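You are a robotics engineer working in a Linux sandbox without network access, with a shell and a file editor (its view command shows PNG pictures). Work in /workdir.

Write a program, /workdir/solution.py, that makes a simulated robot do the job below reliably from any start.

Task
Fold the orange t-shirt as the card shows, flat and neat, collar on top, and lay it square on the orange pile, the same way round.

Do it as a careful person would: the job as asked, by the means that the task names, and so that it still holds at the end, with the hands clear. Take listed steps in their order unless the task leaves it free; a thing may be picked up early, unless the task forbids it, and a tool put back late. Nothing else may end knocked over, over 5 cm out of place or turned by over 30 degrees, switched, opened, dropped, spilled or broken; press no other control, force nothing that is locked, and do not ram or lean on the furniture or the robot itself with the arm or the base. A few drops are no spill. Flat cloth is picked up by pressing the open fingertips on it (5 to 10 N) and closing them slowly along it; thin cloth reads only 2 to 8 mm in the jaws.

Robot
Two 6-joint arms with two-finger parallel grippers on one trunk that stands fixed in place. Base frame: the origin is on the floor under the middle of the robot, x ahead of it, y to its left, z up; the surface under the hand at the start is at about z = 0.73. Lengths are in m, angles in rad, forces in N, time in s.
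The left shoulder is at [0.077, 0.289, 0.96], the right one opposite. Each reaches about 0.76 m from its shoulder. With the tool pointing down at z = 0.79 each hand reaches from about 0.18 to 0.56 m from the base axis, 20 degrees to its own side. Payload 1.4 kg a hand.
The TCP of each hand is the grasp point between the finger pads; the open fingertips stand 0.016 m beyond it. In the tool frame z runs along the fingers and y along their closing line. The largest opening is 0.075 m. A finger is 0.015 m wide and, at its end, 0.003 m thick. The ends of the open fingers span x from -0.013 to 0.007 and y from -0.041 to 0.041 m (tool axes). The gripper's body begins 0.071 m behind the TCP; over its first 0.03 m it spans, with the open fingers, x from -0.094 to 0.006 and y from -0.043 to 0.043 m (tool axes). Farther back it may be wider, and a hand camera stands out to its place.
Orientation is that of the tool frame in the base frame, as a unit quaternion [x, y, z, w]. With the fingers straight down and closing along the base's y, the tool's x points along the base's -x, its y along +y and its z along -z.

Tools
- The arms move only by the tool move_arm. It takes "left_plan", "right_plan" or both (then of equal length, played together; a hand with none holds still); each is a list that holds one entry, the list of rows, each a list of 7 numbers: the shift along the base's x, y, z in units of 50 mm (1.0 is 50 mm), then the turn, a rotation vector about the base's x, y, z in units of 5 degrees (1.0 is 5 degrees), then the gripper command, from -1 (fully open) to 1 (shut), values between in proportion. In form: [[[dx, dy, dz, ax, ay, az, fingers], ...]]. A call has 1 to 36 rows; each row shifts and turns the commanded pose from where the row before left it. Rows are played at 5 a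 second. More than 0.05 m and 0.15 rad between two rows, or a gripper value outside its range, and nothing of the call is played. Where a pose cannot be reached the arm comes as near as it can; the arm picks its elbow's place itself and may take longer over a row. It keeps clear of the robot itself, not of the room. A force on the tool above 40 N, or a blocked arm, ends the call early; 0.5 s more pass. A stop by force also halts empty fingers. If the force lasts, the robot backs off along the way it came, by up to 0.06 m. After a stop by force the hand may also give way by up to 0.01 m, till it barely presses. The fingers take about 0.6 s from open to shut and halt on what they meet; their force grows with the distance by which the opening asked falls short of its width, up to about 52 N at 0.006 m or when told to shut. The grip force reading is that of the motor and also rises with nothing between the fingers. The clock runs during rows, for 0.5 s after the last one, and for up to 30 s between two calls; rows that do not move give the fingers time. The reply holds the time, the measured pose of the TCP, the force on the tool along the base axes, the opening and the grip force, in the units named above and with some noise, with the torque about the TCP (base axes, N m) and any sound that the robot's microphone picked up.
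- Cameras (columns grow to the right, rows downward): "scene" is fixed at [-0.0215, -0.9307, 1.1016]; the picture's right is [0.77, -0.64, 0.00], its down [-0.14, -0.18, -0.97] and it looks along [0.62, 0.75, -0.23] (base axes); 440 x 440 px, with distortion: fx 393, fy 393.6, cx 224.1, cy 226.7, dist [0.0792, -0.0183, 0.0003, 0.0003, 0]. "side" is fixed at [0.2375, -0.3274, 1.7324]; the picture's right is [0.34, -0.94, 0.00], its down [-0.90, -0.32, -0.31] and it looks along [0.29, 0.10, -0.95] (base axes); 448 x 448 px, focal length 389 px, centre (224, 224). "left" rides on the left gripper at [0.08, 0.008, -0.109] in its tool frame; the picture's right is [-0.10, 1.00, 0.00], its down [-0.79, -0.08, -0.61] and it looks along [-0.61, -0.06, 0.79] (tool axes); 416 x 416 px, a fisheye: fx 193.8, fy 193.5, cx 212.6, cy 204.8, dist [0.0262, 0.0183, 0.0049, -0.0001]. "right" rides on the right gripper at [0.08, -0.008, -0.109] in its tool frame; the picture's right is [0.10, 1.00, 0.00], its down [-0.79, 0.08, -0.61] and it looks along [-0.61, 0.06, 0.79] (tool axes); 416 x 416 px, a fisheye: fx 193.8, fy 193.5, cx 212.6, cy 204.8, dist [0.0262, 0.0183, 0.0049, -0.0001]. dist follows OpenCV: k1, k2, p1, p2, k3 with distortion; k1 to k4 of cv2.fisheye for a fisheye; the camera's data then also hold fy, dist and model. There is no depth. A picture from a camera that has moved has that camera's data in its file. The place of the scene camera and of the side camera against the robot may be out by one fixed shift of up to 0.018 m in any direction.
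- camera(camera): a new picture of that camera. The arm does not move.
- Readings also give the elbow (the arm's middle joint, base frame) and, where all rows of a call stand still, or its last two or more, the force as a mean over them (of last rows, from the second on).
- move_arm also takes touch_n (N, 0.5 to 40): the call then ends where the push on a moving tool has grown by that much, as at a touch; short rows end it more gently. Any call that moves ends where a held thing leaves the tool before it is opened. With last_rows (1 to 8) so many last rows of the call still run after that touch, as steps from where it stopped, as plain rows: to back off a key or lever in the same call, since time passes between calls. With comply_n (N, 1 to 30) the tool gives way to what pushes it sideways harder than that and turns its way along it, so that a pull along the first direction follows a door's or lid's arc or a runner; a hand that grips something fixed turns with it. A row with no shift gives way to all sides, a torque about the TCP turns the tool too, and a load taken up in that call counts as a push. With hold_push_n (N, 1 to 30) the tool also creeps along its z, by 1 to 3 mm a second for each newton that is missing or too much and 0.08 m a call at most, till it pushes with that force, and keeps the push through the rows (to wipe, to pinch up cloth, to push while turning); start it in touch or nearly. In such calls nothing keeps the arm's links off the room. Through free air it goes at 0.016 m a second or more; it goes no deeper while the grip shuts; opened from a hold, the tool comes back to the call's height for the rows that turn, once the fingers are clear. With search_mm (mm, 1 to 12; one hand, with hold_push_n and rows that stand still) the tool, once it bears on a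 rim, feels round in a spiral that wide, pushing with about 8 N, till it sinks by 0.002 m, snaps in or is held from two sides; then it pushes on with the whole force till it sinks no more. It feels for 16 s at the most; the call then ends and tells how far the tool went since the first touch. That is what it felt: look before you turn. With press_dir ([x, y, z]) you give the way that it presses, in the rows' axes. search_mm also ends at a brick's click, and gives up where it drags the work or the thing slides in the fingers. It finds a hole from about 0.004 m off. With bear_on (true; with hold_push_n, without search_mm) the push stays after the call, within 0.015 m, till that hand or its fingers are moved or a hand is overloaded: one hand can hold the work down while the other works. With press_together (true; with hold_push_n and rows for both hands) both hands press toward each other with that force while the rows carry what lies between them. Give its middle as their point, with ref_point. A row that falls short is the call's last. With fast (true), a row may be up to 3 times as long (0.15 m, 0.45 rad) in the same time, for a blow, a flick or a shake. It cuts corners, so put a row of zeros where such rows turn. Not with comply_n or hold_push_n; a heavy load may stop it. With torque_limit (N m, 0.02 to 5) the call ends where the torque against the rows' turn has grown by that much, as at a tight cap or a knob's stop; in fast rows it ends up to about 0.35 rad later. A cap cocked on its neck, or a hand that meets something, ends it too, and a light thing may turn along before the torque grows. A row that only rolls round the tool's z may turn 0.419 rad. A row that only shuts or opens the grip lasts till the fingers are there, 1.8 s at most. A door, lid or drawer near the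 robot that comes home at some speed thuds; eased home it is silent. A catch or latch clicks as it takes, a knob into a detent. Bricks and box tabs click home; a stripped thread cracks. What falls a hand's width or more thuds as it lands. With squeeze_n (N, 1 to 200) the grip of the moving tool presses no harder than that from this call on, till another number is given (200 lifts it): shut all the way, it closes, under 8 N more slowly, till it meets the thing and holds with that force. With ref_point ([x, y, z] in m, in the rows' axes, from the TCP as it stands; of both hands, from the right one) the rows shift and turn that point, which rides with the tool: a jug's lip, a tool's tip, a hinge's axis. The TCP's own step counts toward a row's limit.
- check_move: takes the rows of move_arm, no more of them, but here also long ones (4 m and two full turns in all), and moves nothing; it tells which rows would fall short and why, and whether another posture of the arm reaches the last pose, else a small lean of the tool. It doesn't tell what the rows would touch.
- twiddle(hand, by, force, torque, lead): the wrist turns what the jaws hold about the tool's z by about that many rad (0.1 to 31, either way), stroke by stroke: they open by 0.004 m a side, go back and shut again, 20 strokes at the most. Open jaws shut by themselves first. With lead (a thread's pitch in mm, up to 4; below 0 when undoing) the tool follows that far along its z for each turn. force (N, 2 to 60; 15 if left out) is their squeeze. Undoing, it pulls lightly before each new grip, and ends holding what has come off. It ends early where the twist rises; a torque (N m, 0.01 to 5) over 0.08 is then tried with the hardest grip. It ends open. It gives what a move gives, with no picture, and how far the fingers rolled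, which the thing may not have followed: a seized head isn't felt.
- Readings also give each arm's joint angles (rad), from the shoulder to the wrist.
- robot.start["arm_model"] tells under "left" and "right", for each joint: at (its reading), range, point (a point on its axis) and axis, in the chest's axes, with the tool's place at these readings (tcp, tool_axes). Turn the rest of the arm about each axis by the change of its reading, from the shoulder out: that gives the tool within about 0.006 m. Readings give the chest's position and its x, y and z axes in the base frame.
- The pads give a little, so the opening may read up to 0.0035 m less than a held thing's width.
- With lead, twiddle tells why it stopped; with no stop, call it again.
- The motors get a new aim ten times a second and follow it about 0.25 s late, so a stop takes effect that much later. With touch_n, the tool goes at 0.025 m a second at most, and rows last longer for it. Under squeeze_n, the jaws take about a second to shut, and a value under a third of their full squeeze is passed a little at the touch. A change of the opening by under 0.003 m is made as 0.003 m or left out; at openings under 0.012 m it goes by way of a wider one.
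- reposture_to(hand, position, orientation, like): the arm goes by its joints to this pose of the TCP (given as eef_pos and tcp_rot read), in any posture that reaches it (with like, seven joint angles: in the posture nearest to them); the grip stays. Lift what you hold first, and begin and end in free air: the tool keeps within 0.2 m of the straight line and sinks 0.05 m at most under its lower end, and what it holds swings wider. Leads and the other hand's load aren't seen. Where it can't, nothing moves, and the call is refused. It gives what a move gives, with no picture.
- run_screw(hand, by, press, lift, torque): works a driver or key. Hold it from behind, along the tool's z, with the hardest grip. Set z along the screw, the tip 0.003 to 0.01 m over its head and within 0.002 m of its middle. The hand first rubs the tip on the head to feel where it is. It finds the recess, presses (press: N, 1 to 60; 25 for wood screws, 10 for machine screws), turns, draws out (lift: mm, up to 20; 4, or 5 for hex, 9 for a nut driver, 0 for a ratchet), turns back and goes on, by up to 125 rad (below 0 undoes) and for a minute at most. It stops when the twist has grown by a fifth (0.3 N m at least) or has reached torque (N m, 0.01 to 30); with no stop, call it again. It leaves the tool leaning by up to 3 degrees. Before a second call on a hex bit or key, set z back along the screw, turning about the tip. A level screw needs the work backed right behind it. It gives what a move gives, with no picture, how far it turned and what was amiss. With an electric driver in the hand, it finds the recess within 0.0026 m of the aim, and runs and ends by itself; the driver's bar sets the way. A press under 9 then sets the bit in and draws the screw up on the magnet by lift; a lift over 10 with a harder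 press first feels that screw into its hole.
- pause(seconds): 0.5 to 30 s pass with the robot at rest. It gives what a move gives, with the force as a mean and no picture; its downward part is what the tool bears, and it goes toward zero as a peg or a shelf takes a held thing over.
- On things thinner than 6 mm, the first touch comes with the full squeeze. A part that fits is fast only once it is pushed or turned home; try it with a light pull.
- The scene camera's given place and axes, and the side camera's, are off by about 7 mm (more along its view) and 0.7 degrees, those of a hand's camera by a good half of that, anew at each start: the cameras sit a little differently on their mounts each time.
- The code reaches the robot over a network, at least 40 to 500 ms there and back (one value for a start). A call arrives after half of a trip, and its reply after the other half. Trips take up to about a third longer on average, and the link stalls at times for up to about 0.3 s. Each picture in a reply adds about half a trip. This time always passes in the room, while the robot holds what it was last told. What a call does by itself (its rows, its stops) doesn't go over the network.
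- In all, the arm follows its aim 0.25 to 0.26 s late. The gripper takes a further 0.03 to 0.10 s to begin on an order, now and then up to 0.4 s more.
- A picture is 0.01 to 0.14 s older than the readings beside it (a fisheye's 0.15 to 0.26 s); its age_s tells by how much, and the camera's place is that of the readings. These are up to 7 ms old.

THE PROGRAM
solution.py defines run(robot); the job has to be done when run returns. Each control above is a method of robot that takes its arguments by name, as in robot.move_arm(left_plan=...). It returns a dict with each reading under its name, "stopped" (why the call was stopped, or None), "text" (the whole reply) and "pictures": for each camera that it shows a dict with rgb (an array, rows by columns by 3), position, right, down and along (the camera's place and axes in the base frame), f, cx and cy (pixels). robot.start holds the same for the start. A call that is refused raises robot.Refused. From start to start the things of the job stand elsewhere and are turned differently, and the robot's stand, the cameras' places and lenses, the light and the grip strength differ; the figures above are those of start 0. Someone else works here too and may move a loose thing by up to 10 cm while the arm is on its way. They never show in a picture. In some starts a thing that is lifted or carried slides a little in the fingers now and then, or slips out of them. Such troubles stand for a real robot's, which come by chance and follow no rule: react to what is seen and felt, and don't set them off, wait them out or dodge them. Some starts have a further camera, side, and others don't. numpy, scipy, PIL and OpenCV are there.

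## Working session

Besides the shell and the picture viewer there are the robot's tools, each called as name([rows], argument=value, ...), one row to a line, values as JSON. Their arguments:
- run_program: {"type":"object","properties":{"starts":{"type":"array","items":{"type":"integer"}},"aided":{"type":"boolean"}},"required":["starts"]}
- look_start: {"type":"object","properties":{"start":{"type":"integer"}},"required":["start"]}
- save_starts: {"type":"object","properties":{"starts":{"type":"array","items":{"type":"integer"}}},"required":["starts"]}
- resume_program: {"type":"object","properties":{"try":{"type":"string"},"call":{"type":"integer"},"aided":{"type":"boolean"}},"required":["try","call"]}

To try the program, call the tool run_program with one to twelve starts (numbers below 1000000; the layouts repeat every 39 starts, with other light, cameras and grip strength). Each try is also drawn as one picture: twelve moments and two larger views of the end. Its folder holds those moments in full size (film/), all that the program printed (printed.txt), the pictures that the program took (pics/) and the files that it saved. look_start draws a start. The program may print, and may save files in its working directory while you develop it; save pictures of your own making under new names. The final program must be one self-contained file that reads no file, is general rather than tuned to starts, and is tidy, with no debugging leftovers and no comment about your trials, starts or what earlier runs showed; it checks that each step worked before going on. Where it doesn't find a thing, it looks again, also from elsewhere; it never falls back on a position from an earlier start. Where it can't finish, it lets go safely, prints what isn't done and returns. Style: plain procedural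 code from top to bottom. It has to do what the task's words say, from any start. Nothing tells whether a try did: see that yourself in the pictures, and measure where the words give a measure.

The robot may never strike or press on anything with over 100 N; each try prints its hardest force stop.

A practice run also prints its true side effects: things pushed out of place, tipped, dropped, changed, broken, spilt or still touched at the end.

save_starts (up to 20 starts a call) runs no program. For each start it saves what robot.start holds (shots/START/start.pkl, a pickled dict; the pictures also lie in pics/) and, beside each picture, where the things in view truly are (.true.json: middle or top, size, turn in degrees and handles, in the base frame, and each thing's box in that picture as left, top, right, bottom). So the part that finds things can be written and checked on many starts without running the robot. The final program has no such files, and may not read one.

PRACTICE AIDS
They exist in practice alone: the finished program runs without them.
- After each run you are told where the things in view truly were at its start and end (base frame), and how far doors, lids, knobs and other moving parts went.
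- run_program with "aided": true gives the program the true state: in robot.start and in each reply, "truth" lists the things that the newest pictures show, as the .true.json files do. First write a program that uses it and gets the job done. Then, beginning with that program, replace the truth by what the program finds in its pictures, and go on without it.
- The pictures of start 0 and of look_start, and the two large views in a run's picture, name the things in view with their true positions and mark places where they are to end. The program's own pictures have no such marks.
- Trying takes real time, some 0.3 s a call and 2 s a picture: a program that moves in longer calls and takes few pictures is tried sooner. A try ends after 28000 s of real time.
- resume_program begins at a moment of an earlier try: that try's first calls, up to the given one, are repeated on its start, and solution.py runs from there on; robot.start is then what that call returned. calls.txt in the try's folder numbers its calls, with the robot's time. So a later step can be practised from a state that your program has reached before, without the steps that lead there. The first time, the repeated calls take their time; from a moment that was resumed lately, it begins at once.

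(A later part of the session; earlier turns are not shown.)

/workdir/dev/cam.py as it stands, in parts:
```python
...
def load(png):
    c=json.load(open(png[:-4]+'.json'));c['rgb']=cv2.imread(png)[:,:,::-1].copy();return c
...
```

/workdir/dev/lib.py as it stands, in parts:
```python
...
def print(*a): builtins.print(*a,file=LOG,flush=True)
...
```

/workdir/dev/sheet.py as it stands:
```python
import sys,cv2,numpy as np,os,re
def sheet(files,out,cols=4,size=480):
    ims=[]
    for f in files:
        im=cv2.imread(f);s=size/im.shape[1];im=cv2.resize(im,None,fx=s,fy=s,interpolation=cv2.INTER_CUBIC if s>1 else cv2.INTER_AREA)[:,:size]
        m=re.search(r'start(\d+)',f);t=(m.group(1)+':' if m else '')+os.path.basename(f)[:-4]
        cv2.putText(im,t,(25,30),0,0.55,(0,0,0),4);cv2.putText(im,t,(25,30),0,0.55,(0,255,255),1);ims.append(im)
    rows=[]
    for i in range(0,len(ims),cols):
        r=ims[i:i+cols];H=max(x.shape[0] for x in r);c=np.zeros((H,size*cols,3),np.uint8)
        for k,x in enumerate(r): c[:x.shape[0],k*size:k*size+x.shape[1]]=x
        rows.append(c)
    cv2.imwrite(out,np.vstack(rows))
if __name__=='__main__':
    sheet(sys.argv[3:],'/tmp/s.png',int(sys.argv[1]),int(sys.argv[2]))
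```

View /tmp/s.png

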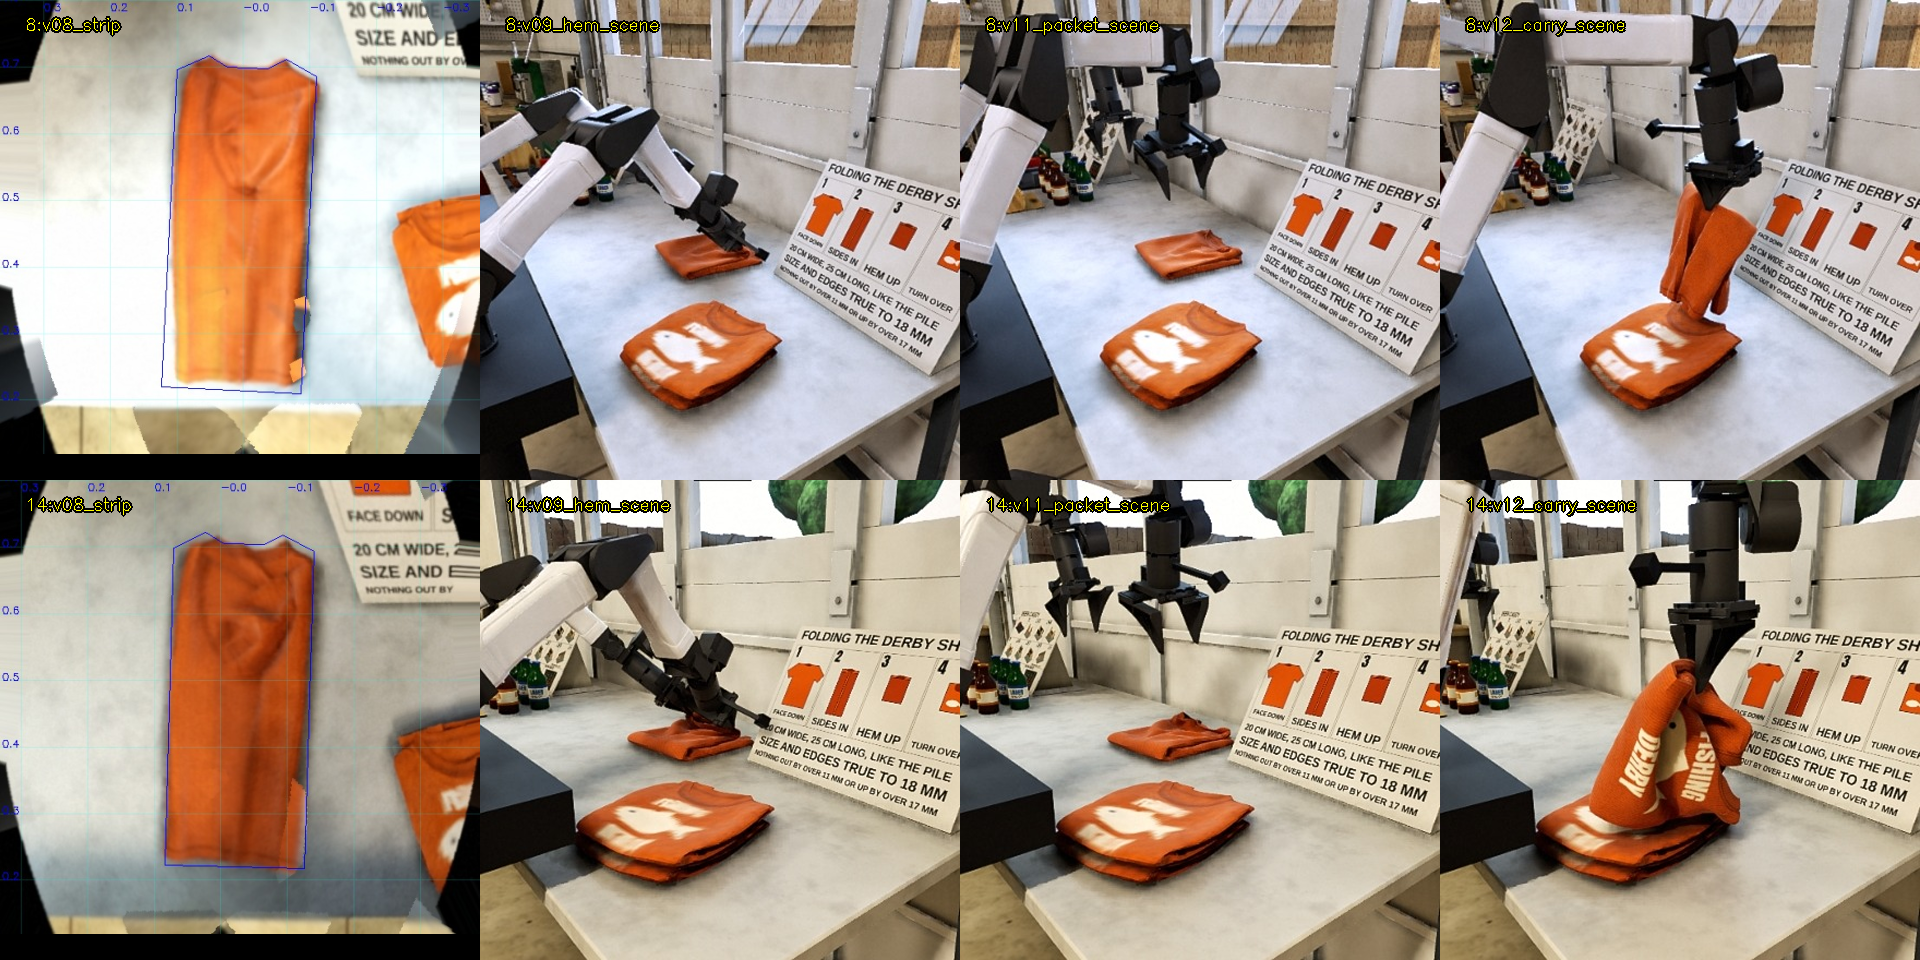

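```bash
cd /workdir && cat runs/010_start10/printed.txt | head -30; ls runs/010_start10; python3 - <<'E'
import pickle,numpy as np
np.set_printoptions(precision=3,suppress=True,linewidth=200)
for n in (9,10,1,16):
    R=pickle.load(open(f'/workdir/runs/010_start{n}/rec.pkl','rb'))
    for i,(aim,r) in enumerate(R):
        if r['stopped']:
            print(n,i,r['text'][:1400].replace('\n',' | '));print()
E
```

```text
calls.txt
film
film.png
log.txt
pics
printed.txt
rec.pkl
solution.py
v01_pile.jpg
v02_turned.jpg
v03_hang_scene.jpg
v04_flipped.jpg
v05_flipped_scene.jpg
v06_sides.jpg
v07_sides_scene.jpg
v08_strip.jpg
v09_hem_scene.jpg
v10_packet.jpg
v11_packet_scene.jpg
v12_carry_scene.jpg
v13_carry_side.jpg
v14_laid_scene.jpg
v15_end.jpg
v16_end_scene.jpg
9 38 time: 126.6 | left_eef_pos: [0.2452, 0.0348, 0.7522] | left_tcp_rot: [0.677, 0.672, -0.204, 0.22] | left_force: [-1.2, 0.9, 1.2] | left_moment: [0.03, -0.12, 0.03] | left_grip_width: 0.0449 | left_finger_force: 0.1 | left_joint angles: [0.848, 0.403, 0.0, 2.501, -0.258, 1.199, -0.634] | left_elbow: [0.1421, 0.207, 1.2031] | right_eef_pos: [0.2322, -0.098, 0.7531] | right_tcp_rot: [-0.673, 0.677, 0.196, 0.226] | right_force: [-0.5, -1.7, 5.9] | right_moment: [-0.03, 0.14, 0.06] | right_grip_width: 0.0452 | right_finger_force: 0.2 | right_joint angles: [0.717, 0.269, 0.0, 2.724, -0.309, 1.159, -0.749] | right_elbow: [0.1279, -0.241, 1.215] | left joints allow a turn about the tool's z of: [0.349, -0.698] | right joints allow a turn about the tool's z of: [0.524, -0.175] | chest position: [-0.0, -0.0, 0.9601] | chest axes: [[1.0, 0.0, 0.0001], [0.0, 1.0, 0.0], [-0.0001, 0.0, 1.0]] | stops so far: 1, the hardest at 40 N | stopped in row 4 (right hand): the force on the tool passed its limit at 40 N (the readings are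 from after the stop); the commanded pose is now the measured one

10 20 time: 70.3 | left_eef_pos: [0.453, 0.2141, 0.9566] | left_tcp_rot: [0.683, 0.713, 0.097, 0.125] | left_force: [-3.0, 0.1, -0.6] | left_moment: [0.01, 0.02, 0.02] | left_grip_width: 0.0025 | left_finger_force: 52.0 | left_joint angles: [0.347, 0.274, 0.0, 1.646, 0.913, 1.648, -1.192] | left_elbow: [0.1461, 0.269, 1.214] | right_eef_pos: [0.4553, -0.2284, 0.9632] | right_tcp_rot: [-0.67, 0.718, -0.13, 0.137] | right_force: [-2.3, -0.8, -0.9] | right_moment: [0.07, 0.09, -0.06] | right_grip_width: 0.0032 | right_finger_force: 36.3 | right_joint angles: [0.332, 0.227, 0.0, 1.702, 0.853, 1.695, -1.192] | right_elbow: [0.1348, -0.2739, 1.2171] | left joints allow a turn about the tool's z of: [0.698, -3.316] | right joints allow a turn about the tool's z of: [3.316, -0.698] | chest position: [0.0002, -0.0, 0.9599] | chest axes: [[1.0, 0.0, 0.0], [0.0, 1.0, 0.0], [0.0, 0.0, 1.0]] | stops so far: 1, the hardest at 40 N | stopped in row 12 (right hand): the force on the tool passed its limit at 40 N (the readings are from after the stop); the commanded pose is now the measured one

10 25 time: 83.5 | left_eef_pos: [0.6733, 0.1486, 0.747] | left_tcp_rot: [-0.019, 0.946, -0.007, 0.324] | left_force: [-0.9, 1.0, 2.4] | left_moment: [-0.06, -0.04, -0.04] | left_grip_width: 0.0299 | left_finger_force: 0.0 | left_joint angles: [0.267, 1.328, 0.0, 0.717, 0.452, 1.733, 0.253] | left_elbow: [0.326, 0.227, 1.023] | right_eef_pos: [0.6701, -0.2243, 0.7516] | right_tcp_rot: [0.033, 0.957, -0.015, 0.289] | right_force: [-1.3, -0.7, 2.3] | right_moment: [0.04, -0.01, 0.02] | right_grip_width: 0.0299 | right_finger_force: 0.1 | right_joint angles: [0.145, 1.295, 0.0, 0.738, 0.532, 1.698, 0.176] | right_elbow: [0.3309, -0.2599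, 1.032] | left joints allow a turn about the tool's z of: [2.269, -1.745] | right joints allow a turn about the tool's z of: [1.92, -2.269] | chest position: [-0.0001, -0.0, 0.9599] | chest axes: [[1.0, 0.0, 0.0003], [0.0, 1.0, 0.0], [-0.0003, 0.0, 1.0]] | stops so far: 2, the hardest at 40 N | stopped in row 4 (left hand): the force on the tool passed its limit at 40 N (the readings are from after the stop); the commanded pose is now the measured one

10 32 time: 102.7 | left_eef_pos: [0.5809, 0.1498, 0.746] | left_tcp_rot: [0.69, 0.715, 0.019, 0.111] | left_force: [-0.4, 0.1, -0.7] | left_moment: [0.01, -0.06, 0.0] | left_grip_width: 0.0 | left_finger_force: 0.1 | left_joint angles: [0.339, 1.18, 0.0, 0.932, 0.812, 1.515, -1.189] | left_elbow: [0.3089, 0.212, 1.0611] | right_eef_pos: [0.4633, -0.2147, 0.752] | right_tcp_rot: [0.03, 0.999, -0.007, 0.02] | right_force: [0.4, 0.6, 3.3] | right_moment: [-0.05, -0.05, 0.03] | right_grip_width: 0.0 | right_finger_force: 39.3 | right_joint angles: [0.19, 0.911, 0.0, 1.431, 0.763, 1.592, 0.25] | right_elbow: [0.285, -0.2571, 1.122] | left joints allow a turn about the tool's z of: [0.873, -3.316] | right joints allow a turn about the tool's z of: [1.745, -2.269] | chest position: [0.0001, -0.0, 0.9599] | chest axes: [[1.0, 0.0, 0.0001], [0.0, 1.0, 0.0], [-0.0001, 0.0, 1.0]] | stops so far: 3, the hardest at 40 N | stopped in row 3 (left hand): the force on the tool passed its limit at 40 N (the readings are from after the stop); the commanded pose is now the measured one

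1 25 time: 77.7 | left_eef_pos: [0.4835, 0.2632, 0.7475] | left_tcp_rot: [0.702, 0.712, 0.002, -0.002] | left_force: [-0.2, -0.5, 2.8] | left_moment: [-0.01, 0.06, 0.0] | left_grip_width: 0.0112 | left_finger_force: 0.1 | left_joint angles: [0.19, 0.876, 0.0, 1.529, 0.738, 1.576, -1.367] | left_elbow: [0.279, 0.258, 1.1293] | right_eef_pos: [0.5791, -0.0797, 0.756] | right_tcp_rot: [-0.03, 0.975, 0.012, 0.218] | right_force: [-2.2, -0.7, 2.8] | right_moment: [-0.02, 0.04, 0.02] | right_grip_width: 0.0068 | right_finger_force: 1.1 | right_joint angles: [0.417, 1.162, 0.0, 0.937, 0.623, 1.709, 0.325] | right_elbow: [0.2999, -0.194, 1.0651] | left joints allow a turn about the tool's z of: [0.524, -3.491] | right joints allow a turn about the tool's z of: [1.745, -2.443] | chest position: [-0.0002, -0.0001, 0.9601] | chest axes: [[1.0, 0.0, 0.0002], [0.0, 1.0, 0.0001], [-0.0002, -0.0001, 1.0]] | stopped in row 4 (left hand): the held thing left the tool; the commanded pose is now the measured one

1 37 time: 110.7 | left_eef_pos: [0.263, 0.0005, 0.7528] | left_tcp_rot: [0.689, 0.655, -0.199, 0.237] | left_force: [0.8, 0.6, 4.0] | left_moment: [0.07, -0.06, 0.0] | left_grip_width: 0.0356 | left_finger_force: 0.0 | left_joint angles: [0.885, 0.478, 0.0, 2.374, -0.244, 1.218, -0.639] | left_elbow: [0.1501, 0.19, 1.194] | right_eef_pos: [0.2479, -0.1257, 0.7527] | right_tcp_rot: [0.693, -0.652, -0.191, -0.241] | right_force: [-0.3, -1.8, 5.5] | right_moment: [-0.06, -0.12, -0.05] | right_grip_width: 0.036 | right_finger_force: 0.1 | right_joint angles: [0.571, 0.257, 0.0, 2.749, -0.279, 1.089, -0.956] | right_elbow: [0.1331, -0.253, 1.2147] | left joints allow a turn about the tool's z of: [0.524, -1.047] | right joints allow a turn about the tool's z of: [0.873, -0.349] | chest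 position: [-0.0001, -0.0001, 0.9601] | chest axes: [[1.0, 0.0, 0.0002], [0.0, 1.0, 0.0], [-0.0002, 0.0, 1.0]] | stops so far: 1, the hardest at 40 N | stopped in row 1 (right hand): the force on the tool passed its limit at 40 N (the readings are from after the stop); the commanded pose is now the measured one

16 27 time: 96.9 | left_eef_pos: [0.3882, 0.2435, 0.7554] | left_tcp_rot: [0.71, 0.699, 0.05, 0.062] | left_force: [-1.0, -0.3, 5.1] | left_moment: [-0.06, 0.11, 0.01] | left_grip_width: 0.0 | left_finger_force: 28.2 | left_joint angles: [0.314, 0.508, 0.0, 2.203, 0.276, 1.602, -1.276] | left_elbow: [0.201, 0.2539, 1.1911] | right_eef_pos: [0.3038, -0.0833, 0.7472] | right_tcp_rot: [0.724, -0.69, 0.007, 0.008] | right_force: [-1.2, 0.4, 1.5] | right_moment: [0.05, -0.04, 0.03] | right_grip_width: 0.0001 | right_finger_force: 0.1 | right_joint angles: [0.829, 0.667, 0.0, 1.944, 0.546, 1.583, -0.789] | right_elbow: [0.1839, -0.1649, 1.1671] | left joints allow a turn about the tool's z of: [0.698, -3.491] | right joints allow a turn about the tool's z of: [2.967, -1.222] | chest position: [-0.0001, -0.0001, 0.9599] | chest axes: [[1.0, 0.0, 0.0002], [0.0, 1.0, 0.0001], [-0.0002, -0.0001, 1.0]] | stops so far: 1, the hardest at 40 N | stopped in row 5 (right hand): the force on the tool passed its limit at 40 N (the readings are from after the stop); the commanded pose is now the measured one
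```

```bash
cd /workdir && for n in 9 12 14 8 15 19 0 10 3 11 1 16; do echo == $n; grep -h "^PILE\|^foldA\|^edges\|^packet" runs/010_start$n/log.txt | cut -c1-200; python3 - <<E
import json,glob
for f in glob.glob('/workdir/shots/$n/pics/*scene*.true.json'):
    for t in json.load(open(f)):
        if 'pile' in t['name']: print({k:v for k,v in t.items() if k!='box'})
E
done 2>&1 | head -90
```

```text
== 9
PILE [ 0.3826 -0.4274  0.2426] -76.10199047705314
foldA [[0.04   0.0976]
edges [[0.04   0.087 ]
packet [[0.291, 0.106], [0.459, 0.102]] [[0.484, 0.074], [0.485, -0.074]] [[0.459, -0.1], [0.291, -0.096]] [[0.255, -0.074], [0.256, 0.074]]
Traceback (most recent call last):
  File "<stdin>", line 4, in <module>
TypeError: string indices must be integers, not 'str'
== 12
PILE [ 0.3032 -0.3685 -0.0487] -92.79165613637022
foldA [[ 0.04   -0.0935]
edges None [[ 0.04   -0.1062]
packet [[0.497, 0.074], [0.495, -0.074]] [[0.459, -0.105], [0.291, -0.105]] [[0.249, -0.074], [0.249, 0.074]]
Traceback (most recent call last):
  File "<stdin>", line 4, in <module>
TypeError: string indices must be integers, not 'str'
== 14
PILE [ 0.3231 -0.3979  0.2655] -74.78903964558532
foldA [[0.04   0.1053]
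edges [[0.04   0.1008]
packet [[0.291, 0.109], [0.459, 0.105]] [[0.484, 0.074], [0.491, -0.074]] [[0.459, -0.106], [0.291, -0.11]] [[0.261, -0.074], [0.253, 0.074]]
Traceback (most recent call last):
  File "<stdin>", line 4, in <module>
TypeError: string indices must be integers, not 'str'
== 8
PILE [ 0.3844 -0.3615  0.2765] -74.15860439013268
foldA [[0.04   0.1025]
edges [[0.04   0.0925]
packet [[0.291, 0.105], [0.459, 0.105]] [[0.488, 0.074], [0.488, -0.074]] [[0.459, -0.107], [0.291, -0.1]] [[0.257, -0.074], [0.255, 0.074]]
Traceback (most recent call last):
  File "<stdin>", line 4, in <module>
TypeError: string indices must be integers, not 'str'
== 15
PILE [ 0.3047 -0.3656  0.0344] -88.0305579024356
foldA [[0.04   0.1022]
edges [[0.04   0.0927]
packet [[0.291, 0.105], [0.459, 0.108]] [[0.491, 0.074], [0.484, -0.074]] [[0.459, -0.11], [0.291, -0.104]] [[0.256, -0.074], [0.255, 0.074]]
Traceback (most recent call last):
  File "<stdin>", line 4, in <module>
TypeError: string indices must be integers, not 'str'
== 19
PILE [ 0.3332 -0.4131  0.008 ] -89.54197768768843
foldA [[ 0.04   -0.0952]
edges [[0.04   0.1054]
packet [[0.291, 0.103], [0.459, 0.105]] [[0.515, 0.074], [0.512, -0.074]] [[0.459, -0.109], [0.291, -0.093]] [[0.23, -0.074], [0.258, 0.074]]
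Traceback (most recent call last):
  File "<stdin>", line 4, in <module>
TypeError: string indices must be integers, not 'str'
== 0
PILE [ 0.3357 -0.4187 -0.0286] -91.63813491545375
foldA [[0.04   0.0924]
edges [[0.04   0.1045]
packet [[0.291, 0.102], [0.459, 0.107]] [[0.499, 0.074], [0.487, -0.074]] [[0.459, -0.107], [0.291, -0.102]] [[0.256, -0.074], [0.254, 0.074]]
Traceback (most recent call last):
  File "<stdin>", line 4, in <module>
TypeError: string indices must be integers, not 'str'
== 10
PILE [ 0.372  -0.4684  0.0785] -85.50124983047242
foldA [[ 0.04   -0.1075]
edges [[ 0.04   -0.0944]
packet [[0.291, 0.098], [0.459, 0.106]] [[0.5, 0.074], [0.494, -0.074]] [[0.459, -0.143], [0.291, -0.063]] [[0.28, -0.074], [0.024, 0.074]]
Traceback (most recent call last):
  File "<stdin>", line 4, in <module>
TypeError: string indices must be integers, not 'str'
== 3
PILE [ 0.3622 -0.2433 -0.1552] -98.89453076522165
foldA [[0.04   0.1006]
edges [[0.04   0.0959]
packet [[0.291, 0.101], [0.459, 0.112]] [[0.501, 0.074], [0.494, -0.074]] [[0.459, -0.113], [0.291, -0.117]] [[0.254, -0.074], [0.252, 0.074]]
Traceback (most recent call last):
  File "<stdin>", line 4, in <module>
TypeError: string indices must be integers, not 'str'
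== 11
PILE [ 0.4411 -0.3318  0.2326] -76.67365665997879
foldA [[0.04   0.1018]
edges [[0.04   0.0917]
packet [[0.291, 0.105], [0.459, 0.104]] [[0.49, 0.074], [0.497, -0.074]] [[0.459, -0.111], [0.291, -0.099]] [[0.256, -0.074], [0.254, 0.074]]
Traceback (most recent call last):
  File "<stdin>", line 4, in <module>
TypeError: string indices must be integers, not 'str'
== 1
PILE [ 0.343  -0.4632  0.3776] -68.36434434959395
foldA [[ 0.04   -0.0937]
edges None [[ 0.04   -0.1052]
packet [[0.291, 0.104], [0.459, 0.106]] [[0.491, 0.074], [0.491, -0.074]] [[0.459, -0.11], [0.291, -0.1]] [[0.257, -0.074], [0.254, 0.074]]
Traceback (most recent call last):
  File "<stdin>", line 4, in <module>
TypeError: string indices must be integers, not 'str'
== 16
PILE [ 0.3568 -0.4456  0.0012] -89.9334270316304
```

```bash
cd /workdir && python3 dev/sheet.py 6 330 runs/010_start{9,12,14,8,15,19,0,10,3,11,1,16}/v01_pile.jpg; python3 - <<'E'
import json,glob
for n in range(20):
    f=sorted(glob.glob(f'/workdir/shots/{n}/**/*.true.json',recursive=True))
    if not f: print(n,'none');continue
    seen=False
    for g in f:
        d=json.load(open(g));T=d if isinstance(d,list) else [v for v in d.values() if isinstance(v,list) and v and isinstance(v[0],dict)][0]
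        for t in T:
            if 'pile' in t['name'] and not seen: print(n,{k:v for k,v in t.items() if k!='box'});seen=True
E
```

```text
(no output)
```

View /tmp/s.png

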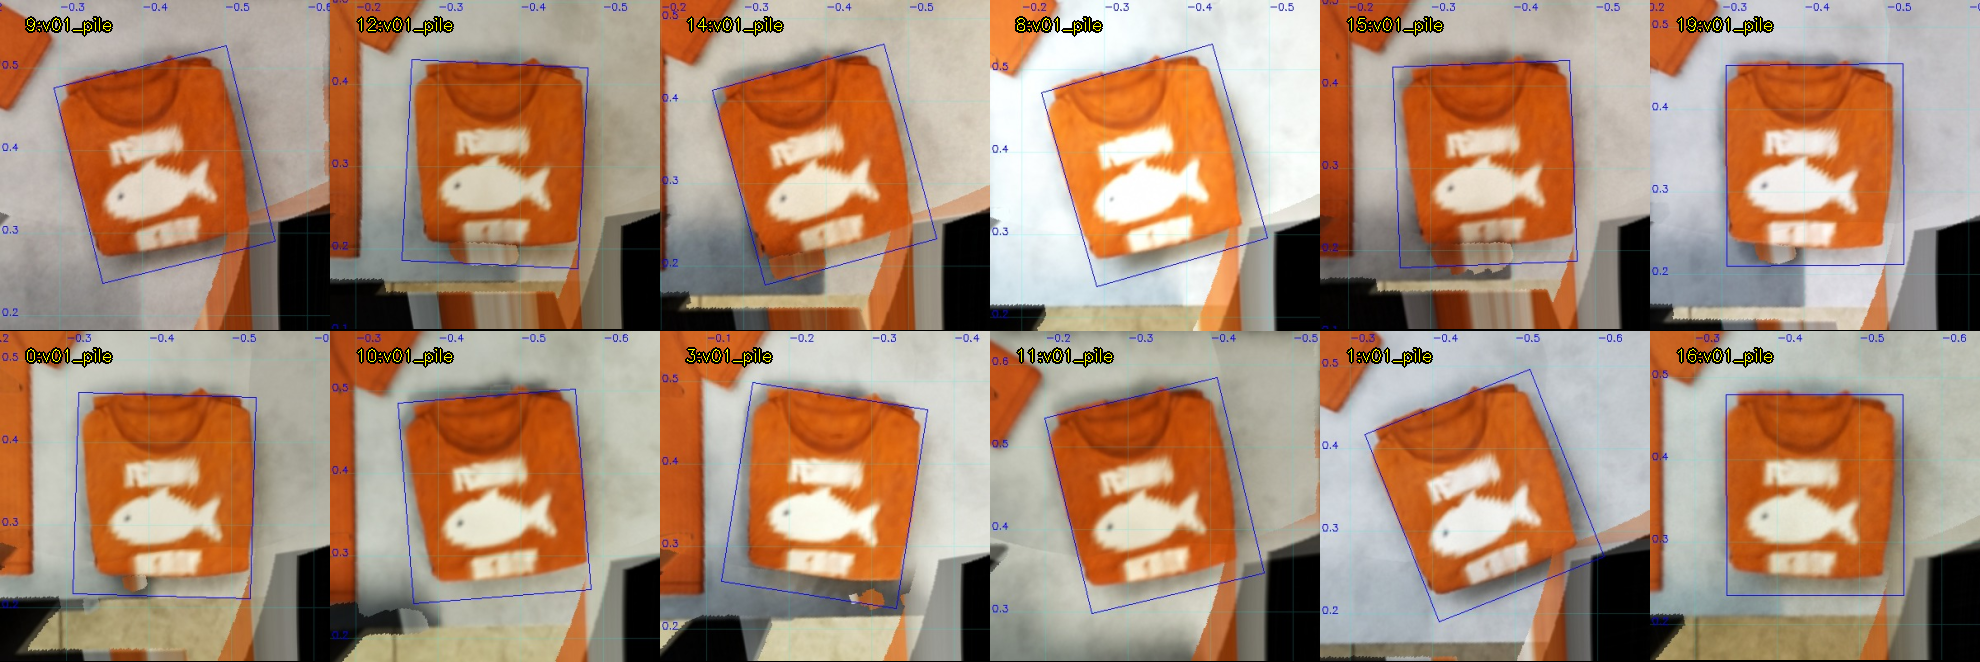

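```bash
cd /workdir && ls shots | tr '\n' ' '; ls shots/9 shots/9/pics; cat shots/9/pics/*scene*.true.json | head -c 2500; cat dev/off.py; ls runs/010_start9/pics | head -60 | tr '\n' ' '
```

```text
0 1 10 11 12 13 14 15 16 17 18 19 2 3 39 4 40 41 42 43 44 45 46 47 48 49 5 50 51 52 53 54 55 56 57 58 6 7 8 9 shots/9:
pics
start.pkl

shots/9/pics:
000_left.json
000_left.png
000_left.true.json
000_right.json
000_right.png
000_right.true.json
000_scene.json
000_scene.png
000_scene.true.json
000_side.json
000_side.png
000_side.true.json
{"time_s": 0.0, "things": [{"name": "orange t-shirt", "centre": [0.434, 0.0, 0.732], "corners": [[0.174, -0.182, 0.733], [0.561, -0.275, 0.733], [0.561, 0.274, 0.733], [0.174, 0.182, 0.732]], "top_z": 0.737, "own_corners": [[0.174, 0.182, 0.732], [0.174, -0.182, 0.733], [0.561, -0.275, 0.733], [0.561, 0.274, 0.733]], "lies_open": 1.0, "neck": [0.658, 0.0, 0.732], "box": [13, 248, 244, 325]}, {"name": "folded orange t-shirt", "centre": [0.391, -0.419, 0.761], "size": [0.215, 0.244, 0.021], "yaw": -77.0, "tilt": 0, "foot_top_z": [0.751, 0.771], "box": [106, 300, 309, 375]}, {"name": "folded orange t-shirt", "centre": [0.391, -0.409, 0.74], "size": [0.215, 0.244, 0.021], "yaw": -80.0, "tilt": 0, "foot_top_z": [0.728, 0.752], "box": [100, 338, 304, 393]}, {"name": "small brown beer bottle", "centre": [0.38, 0.553, 0.8], "size": [0.054, 0.054, 0.14], "yaw": -10.0, "tilt": 0, "foot_top_z": [0.73, 0.87], "box": [13, 194, 35, 243]}, {"name": "small green beer bottle", "centre": [0.467, 0.553, 0.8], "size": [0.054, 0.054, 0.14], "yaw": 60.0, "tilt": 0, "foot_top_z": [0.73, 0.87], "box": [44, 191, 65, 240]}]}"""offline access to the solution's functions"""
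import sys,os,glob,pickle,json,types,numpy as np,cv2
np.set_printoptions(precision=4,suppress=True,linewidth=220)
sys.path.insert(0,'/workdir/dev')
def loadsrc(files=None):
    m=types.ModuleType('sol');m.trace=lambda *a:None
    for f in files or sorted(glob.glob('/workdir/src/*.py')): exec(compile(open(f).read(),f,'exec'),m.__dict__)
    m.trace=lambda *a:None
    return m
def start(i): return pickle.load(open(f'/workdir/shots/{i}/start.pkl','rb'))
def fake(s): return types.SimpleNamespace(start=s)
def pics(run):
    import cam
    out=[]
    for f in sorted(glob.glob(run+'/pics/*.png')):
        n,c=os.path.basename(f)[:-4].split('_');p=cam.load(f);p['position']=np.array(p['position']);out.append((int(n),c,p))
    return out
000_left.json 000_left.png 000_right.json 000_right.png 000_scene.json 000_scene.png 000_side.json 000_side.png 002_left.json 002_left.png 003_right.json 003_right.png 005_left.json 005_left.png 006_right.json 006_right.png 009_left.json 009_left.png 010_right.json 010_right.png 013_left.json 013_left.png 014_right.json 014_right.png 016_left.json 016_left.png 017_right.json 017_right.png 020_left.json 020_left.png 021_right.json 021_right.png 023_left.json 023_left.png 024_right.json 024_right.png 027_left.json 027_left.png 028_right.json 028_right.png 031_right.json 031_right.png 033_right.json 033_right.png 043_left.json 043_left.png 045_right.json 045_right.png 053_scene.json 053_scene.png 058_left.json 058_left.png 059_right.json 059_right.png 060_scene.json 060_scene.png 071_left.json 071_left.png 072_right.json 072_right.png 
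```

```bash
cd /workdir && cat > dev/truths.py <<'E'
import json,glob,numpy as np
def things(n):
    best={}
    for g in sorted(glob.glob(f'/workdir/shots/{n%39}/pics/*.true.json')):
        for t in json.load(open(g))['things']:
            best.setdefault((t['name'],round(t['centre'][2],2)),t)
    return best
def pile(n):
    T=things(n);top=[t for (k,z),t in T.items() if k.startswith('folded') and z>0.75][0];bot=[t for (k,z),t in T.items() if k.startswith('folded') and z<0.75][0]
    return top,bot
def shirt(n):
    t=[t for (k,z),t in things(n).items() if k=='orange t-shirt'][0];return t['corners'][0][0],t['centre'][1]
if __name__=='__main__':
    for n in range(20):
        a,b=pile(n);print(n,shirt(n),a['centre'],a['yaw'],a['size'],'| lower',np.round(np.subtract(b['centre'],a['centre']),3)[:2],b['yaw']-a['yaw'])
E
python3 dev/truths.py; grep -h "^PILE" runs/010_start{0,1,3,8,9,10,11,12,14,15,16,19}/log.txt; grep -A3 "^survey" runs/010_start9/log.txt | cut -c1-400
```

```text
0 (0.224, -0.05) [0.345, -0.417, 0.761] -88.0 [0.215, 0.244, 0.021] | lower [-0.003  0.004] -3.0
1 (0.174, -0.05) [0.351, -0.454, 0.761] -69.0 [0.215, 0.244, 0.021] | lower [-0.002  0.006] -2.0
2 (0.174, 0.05) [0.327, -0.324, 0.761] -83.0 [0.215, 0.244, 0.021] | lower [0.001 0.007] -3.0
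3 (0.224, 0.1) [0.372, -0.257, 0.761] -95.0 [0.215, 0.244, 0.021] | lower [-0.003 -0.001] -3.0
4 (0.174, 0.0) [0.333, -0.378, 0.761] -105.0 [0.215, 0.244, 0.021] | lower [-0.002  0.001] -2.0
5 (0.174, 0.05) [0.33, -0.358, 0.761] -81.0 [0.215, 0.244, 0.021] | lower [0.    0.009] -2.0
6 (0.174, 0.0) [0.336, -0.402, 0.761] -99.0 [0.215, 0.244, 0.021] | lower [-0.002 -0.003] -3.0
7 (0.174, 0.05) [0.369, -0.349, 0.761] -91.0 [0.215, 0.244, 0.021] | lower [-0.003  0.002] -2.0
8 (0.224, 0.05) [0.394, -0.347, 0.761] -75.0 [0.215, 0.244, 0.021] | lower [-0.001  0.009] -3.0
9 (0.174, 0.0) [0.391, -0.419, 0.761] -77.0 [0.215, 0.244, 0.021] | lower [0.   0.01] -3.0
10 (0.224, -0.1) [0.381, -0.475, 0.761] -82.0 [0.215, 0.244, 0.021] | lower [0.    0.009] -3.0
11 (0.224, 0.1) [0.449, -0.318, 0.761] -78.0 [0.215, 0.244, 0.021] | lower [-0.001  0.009] -3.0
12 (0.174, 0.0) [0.317, -0.372, 0.761] -89.0 [0.215, 0.244, 0.021] | lower [-0.003  0.003] -2.0
13 (0.174, 0.05) [0.383, -0.364, 0.761] -76.0 [0.215, 0.244, 0.021] | lower [-0.001  0.009] -2.0
14 (0.174, 0.0) [0.33, -0.386, 0.761] -75.0 [0.215, 0.244, 0.021] | lower [-0.001  0.009] -2.0
15 (0.174, 0.0) [0.317, -0.371, 0.761] -85.0 [0.215, 0.244, 0.021] | lower [0.    0.006] -3.0
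16 (0.224, -0.05) [0.37, -0.428, 0.761] -91.0 [0.215, 0.244, 0.021] | lower [-0.003  0.002] -2.0
17 (0.174, -0.05) [0.316, -0.436, 0.761] -91.0 [0.215, 0.244, 0.021] | lower [-0.003  0.003] -2.0
18 (0.174, -0.05) [0.317, -0.431, 0.761] -88.0 [0.215, 0.244, 0.021] | lower [-0.002  0.004] -2.0
19 (0.174, 0.0) [0.347, -0.402, 0.761] -91.0 [0.215, 0.244, 0.021] | lower [-0.002  0.003] -2.0
PILE [ 0.3357 -0.4187 -0.0286] -91.63813491545375
PILE [ 0.343  -0.4632  0.3776] -68.36434434959395
PILE [ 0.3622 -0.2433 -0.1552] -98.89453076522165
PILE [ 0.3844 -0.3615  0.2765] -74.15860439013268
PILE [ 0.3826 -0.4274  0.2426] -76.10199047705314
PILE [ 0.372  -0.4684  0.0785] -85.50124983047242
PILE [ 0.4411 -0.3318  0.2326] -76.67365665997879
PILE [ 0.3032 -0.3685 -0.0487] -92.79165613637022
PILE [ 0.3231 -0.3979  0.2655] -74.78903964558532
PILE [ 0.3047 -0.3656  0.0344] -88.0305579024356
PILE [ 0.3568 -0.4456  0.0012] -89.9334270316304
PILE [ 0.3332 -0.4131  0.008 ] -89.54197768768843
survey [ 0.171   0.0014 -0.002 ] 0.71279556 [1.  0.9 1.1 0.9 0.7 0.6 0.6 0.6 1.2 1.1 0.4 0.6 0.7 0.6 1.  0.7] [-0.0113 -0.0377  0.0423  0.0044  0.007   0.0128  0.0013 -0.0025  0.0146  0.0165 -0.0005  0.0048  0.0028  0.0006  0.0052 -0.0072 -0.0032 -0.0043  0.0005] [ 0.0094 -0.0255  0.036   0.0394 -0.0004  0.0204  0.0012 -0.0019  0.0143  0.0177  0.0005 -0.0048  0.0012 -0.0022 -0.003   0.0064 -0.0001
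pile0 [ 0.39   -0.41    0.2094] 0.6142751
  t=30.9 w=47 r [ 0.4693 -0.4108  0.9312] err[-1 -1  1] F[-7  2 -2] w0.0749 
  t=35.3 w=52 r [ 0.4096 -0.3299  0.9294] err[ 0  0 -1] F[4 0 1] w0.0749 
```

```bash
cd /workdir && python3 dev/sheet.py 4 480 runs/010_start{9,8,12,16}/v*_hang_scene.jpg runs/010_start{9,8,14,16}/v*_sides_scene.jpg; sed -n 20,34p runs/010_start9/log.txt | cut -c1-200
```

```text
  t=48.3 w=116 l [0.5937 0.2233 0.7343] err[-6  2  1] F[-9  2  7] w0.0000 r [ 0.3144 -0.0661  0.7344] err[ 4 -8  1] F[5 1 6] w0.0000 
  t=53.3 w=132 l [0.4557 0.2729 0.9632] err[-4  1 -7] F[ 2 -1  1] w0.0749 r [ 0.4569 -0.1103  0.9696] err[-3 -2  0] F[-7 -2 -2] w0.0749 
SEE turned guess [ 0.46    0.3314 -1.5708] found [ 0.4395  0.3349 -1.4938] cover 0.85
  t=56.8 w=141 l [0.3296 0.3119 0.7417] err[-3 -1 -3] F[0 2 1] w0.0403 r [ 0.3631 -0.1331  0.7396] err[-4 -2 -5] F[-1  0  1] w0.0399 
  t=57.9 w=146 l [0.3319 0.3136 0.7425] err[-1  1 -2] F[ 1  0 -3] w0.0403 r [ 0.3647 -0.1329  0.7407] err[-2 -2 -4] F[ 0  0 -2] w0.0399 
  t=59.4 w=156 l [0.3294 0.3125 0.733 ] err[-3  0  0] F[ 1  1 13] w0.0403 r [ 0.3673 -0.1304  0.7322] err[ 0  1 -1] F[-2  0 11] w0.0399 
  t=62.4 w=195 l [0.3306 0.3134 0.7328] err[-2  1  0] F[-1  0 14] w0.0036 r [ 0.3671 -0.1304  0.7322] err[ 0  1 -1] F[ 0  0 11] w0.0033 
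PINCH [('left', array([-2.,  1., -0.]), 0.0036, 33.9), ('right', array([-0.,  1., -1.]), 0.0033, 35.2)]
  t=67.0 w=245 l [0.2461 0.3177 1.1435] err[-4 -1 -1] F[ 1  3 -2] w0.0033 r [ 0.2466 -0.1294  1.1414] err[-3  1 -4] F[0 2 2] w0.0030 
  t=71.8 w=287 l [0.623  0.316  0.7472] err[-7 -3 -3] F[-6  0  2] w0.0033 r [ 0.6211 -0.1324  0.7493] err[-9 -2 -1] F[-6 -3  1] w0.0030 
  t=73.7 w=304 l [0.6411 0.3216 0.8241] err[11  3  4] F[-1  0 -2] w0.0304 r [ 0.6376 -0.1267  0.8207] err[8 4 1] F[ 0 -1  0] w0.0300 
  t=76.6 w=308 l [0.4355 0.2733 0.9746] err[-3  2  5] F[-2  1 -2] w0.0749 r [ 0.4334 -0.1128  0.9739] err[-5 -4  4] F[ 0 -1 -2] w0.0749 
SEE flipped guess [ 0.525   0.3314 -1.5708] found [ 0.5527  0.317  -1.5975] cover 0.90
foldA [[0.04   0.0976]
 [0.44   0.1078]] sideB [[ 0.02   -0.1821]
```

View /tmp/s.png

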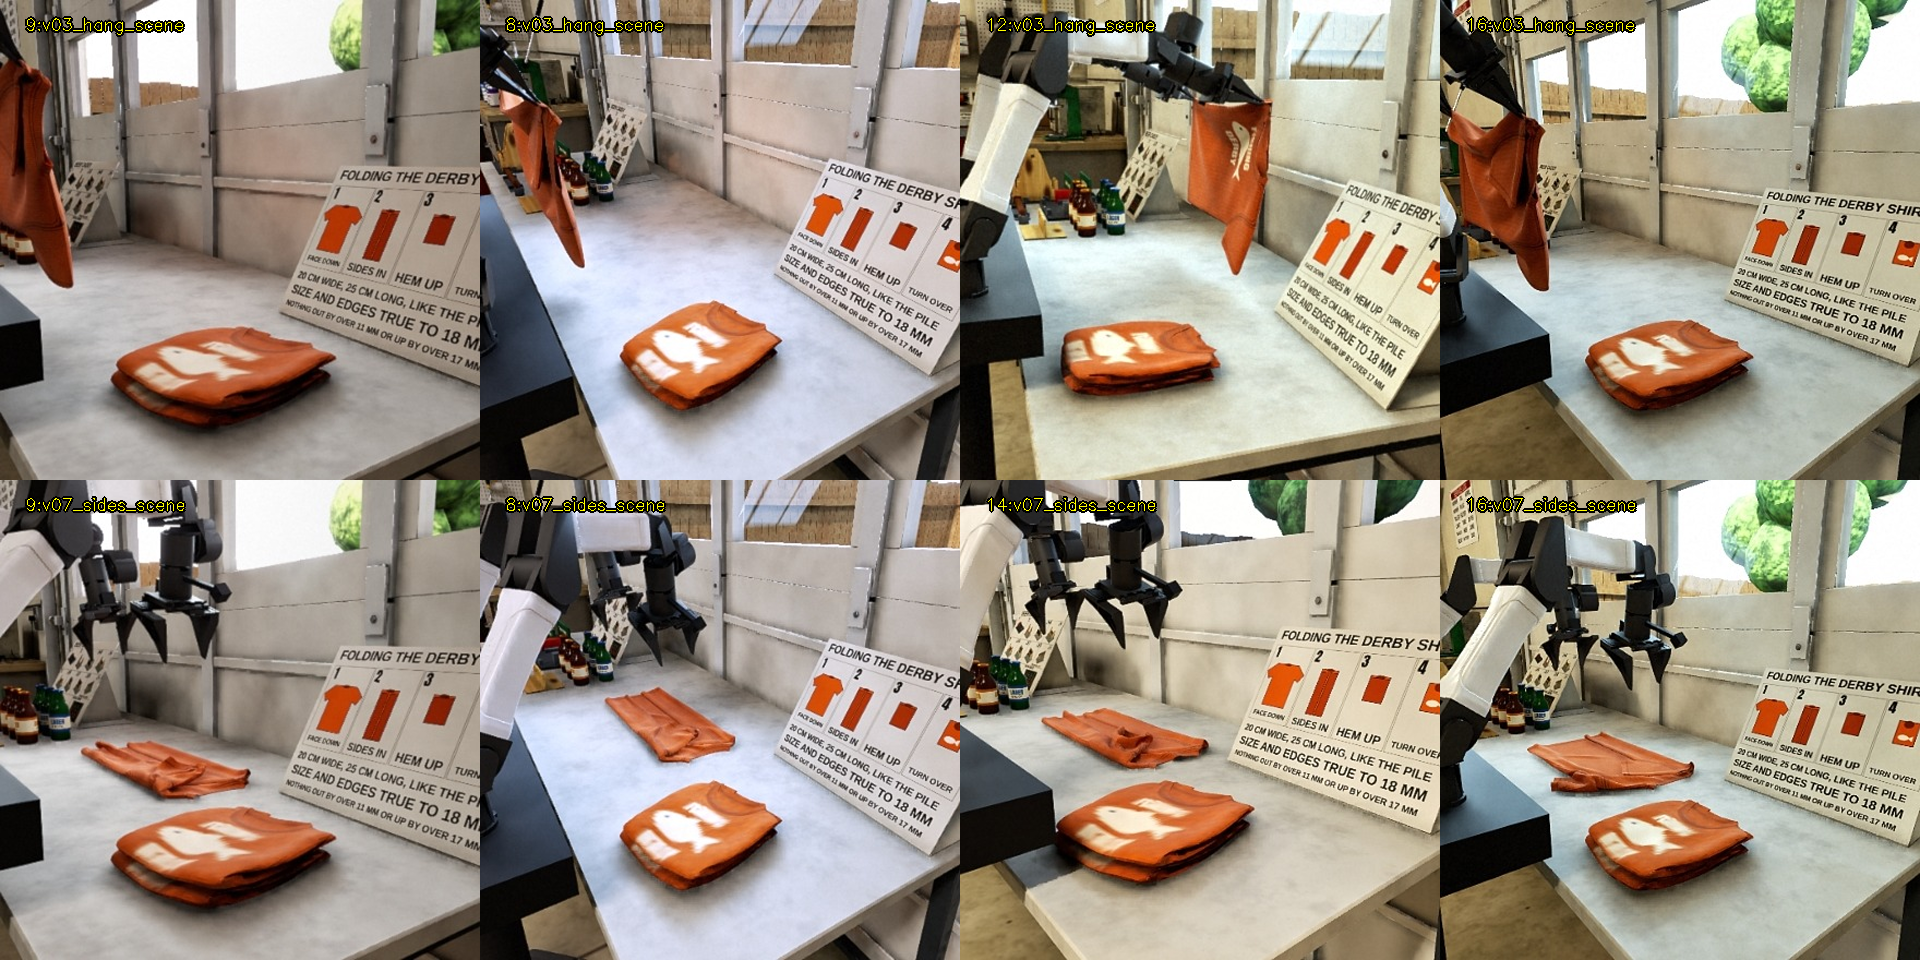

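```bash
cd /workdir && python3 - <<'E'
import cv2,numpy as np
rows=[]
for group in ((9,14,8,15),(0,3,11,16)):
  for st in ('v04_flipped','v06_sides'):
    ims=[]
    for n in group:
        im=cv2.imread(f'runs/010_start{n}/{st}.jpg')[90:430,200:520]
        im=cv2.resize(im,None,fx=1.4,fy=1.1,interpolation=cv2.INTER_CUBIC);cv2.putText(im,str(n),(10,25),0,0.8,(0,0,0),2);ims.append(im)
    rows.append(np.hstack(ims))
cv2.imwrite('/tmp/s.png',np.vstack(rows))
E
```

```text
(no output)
```

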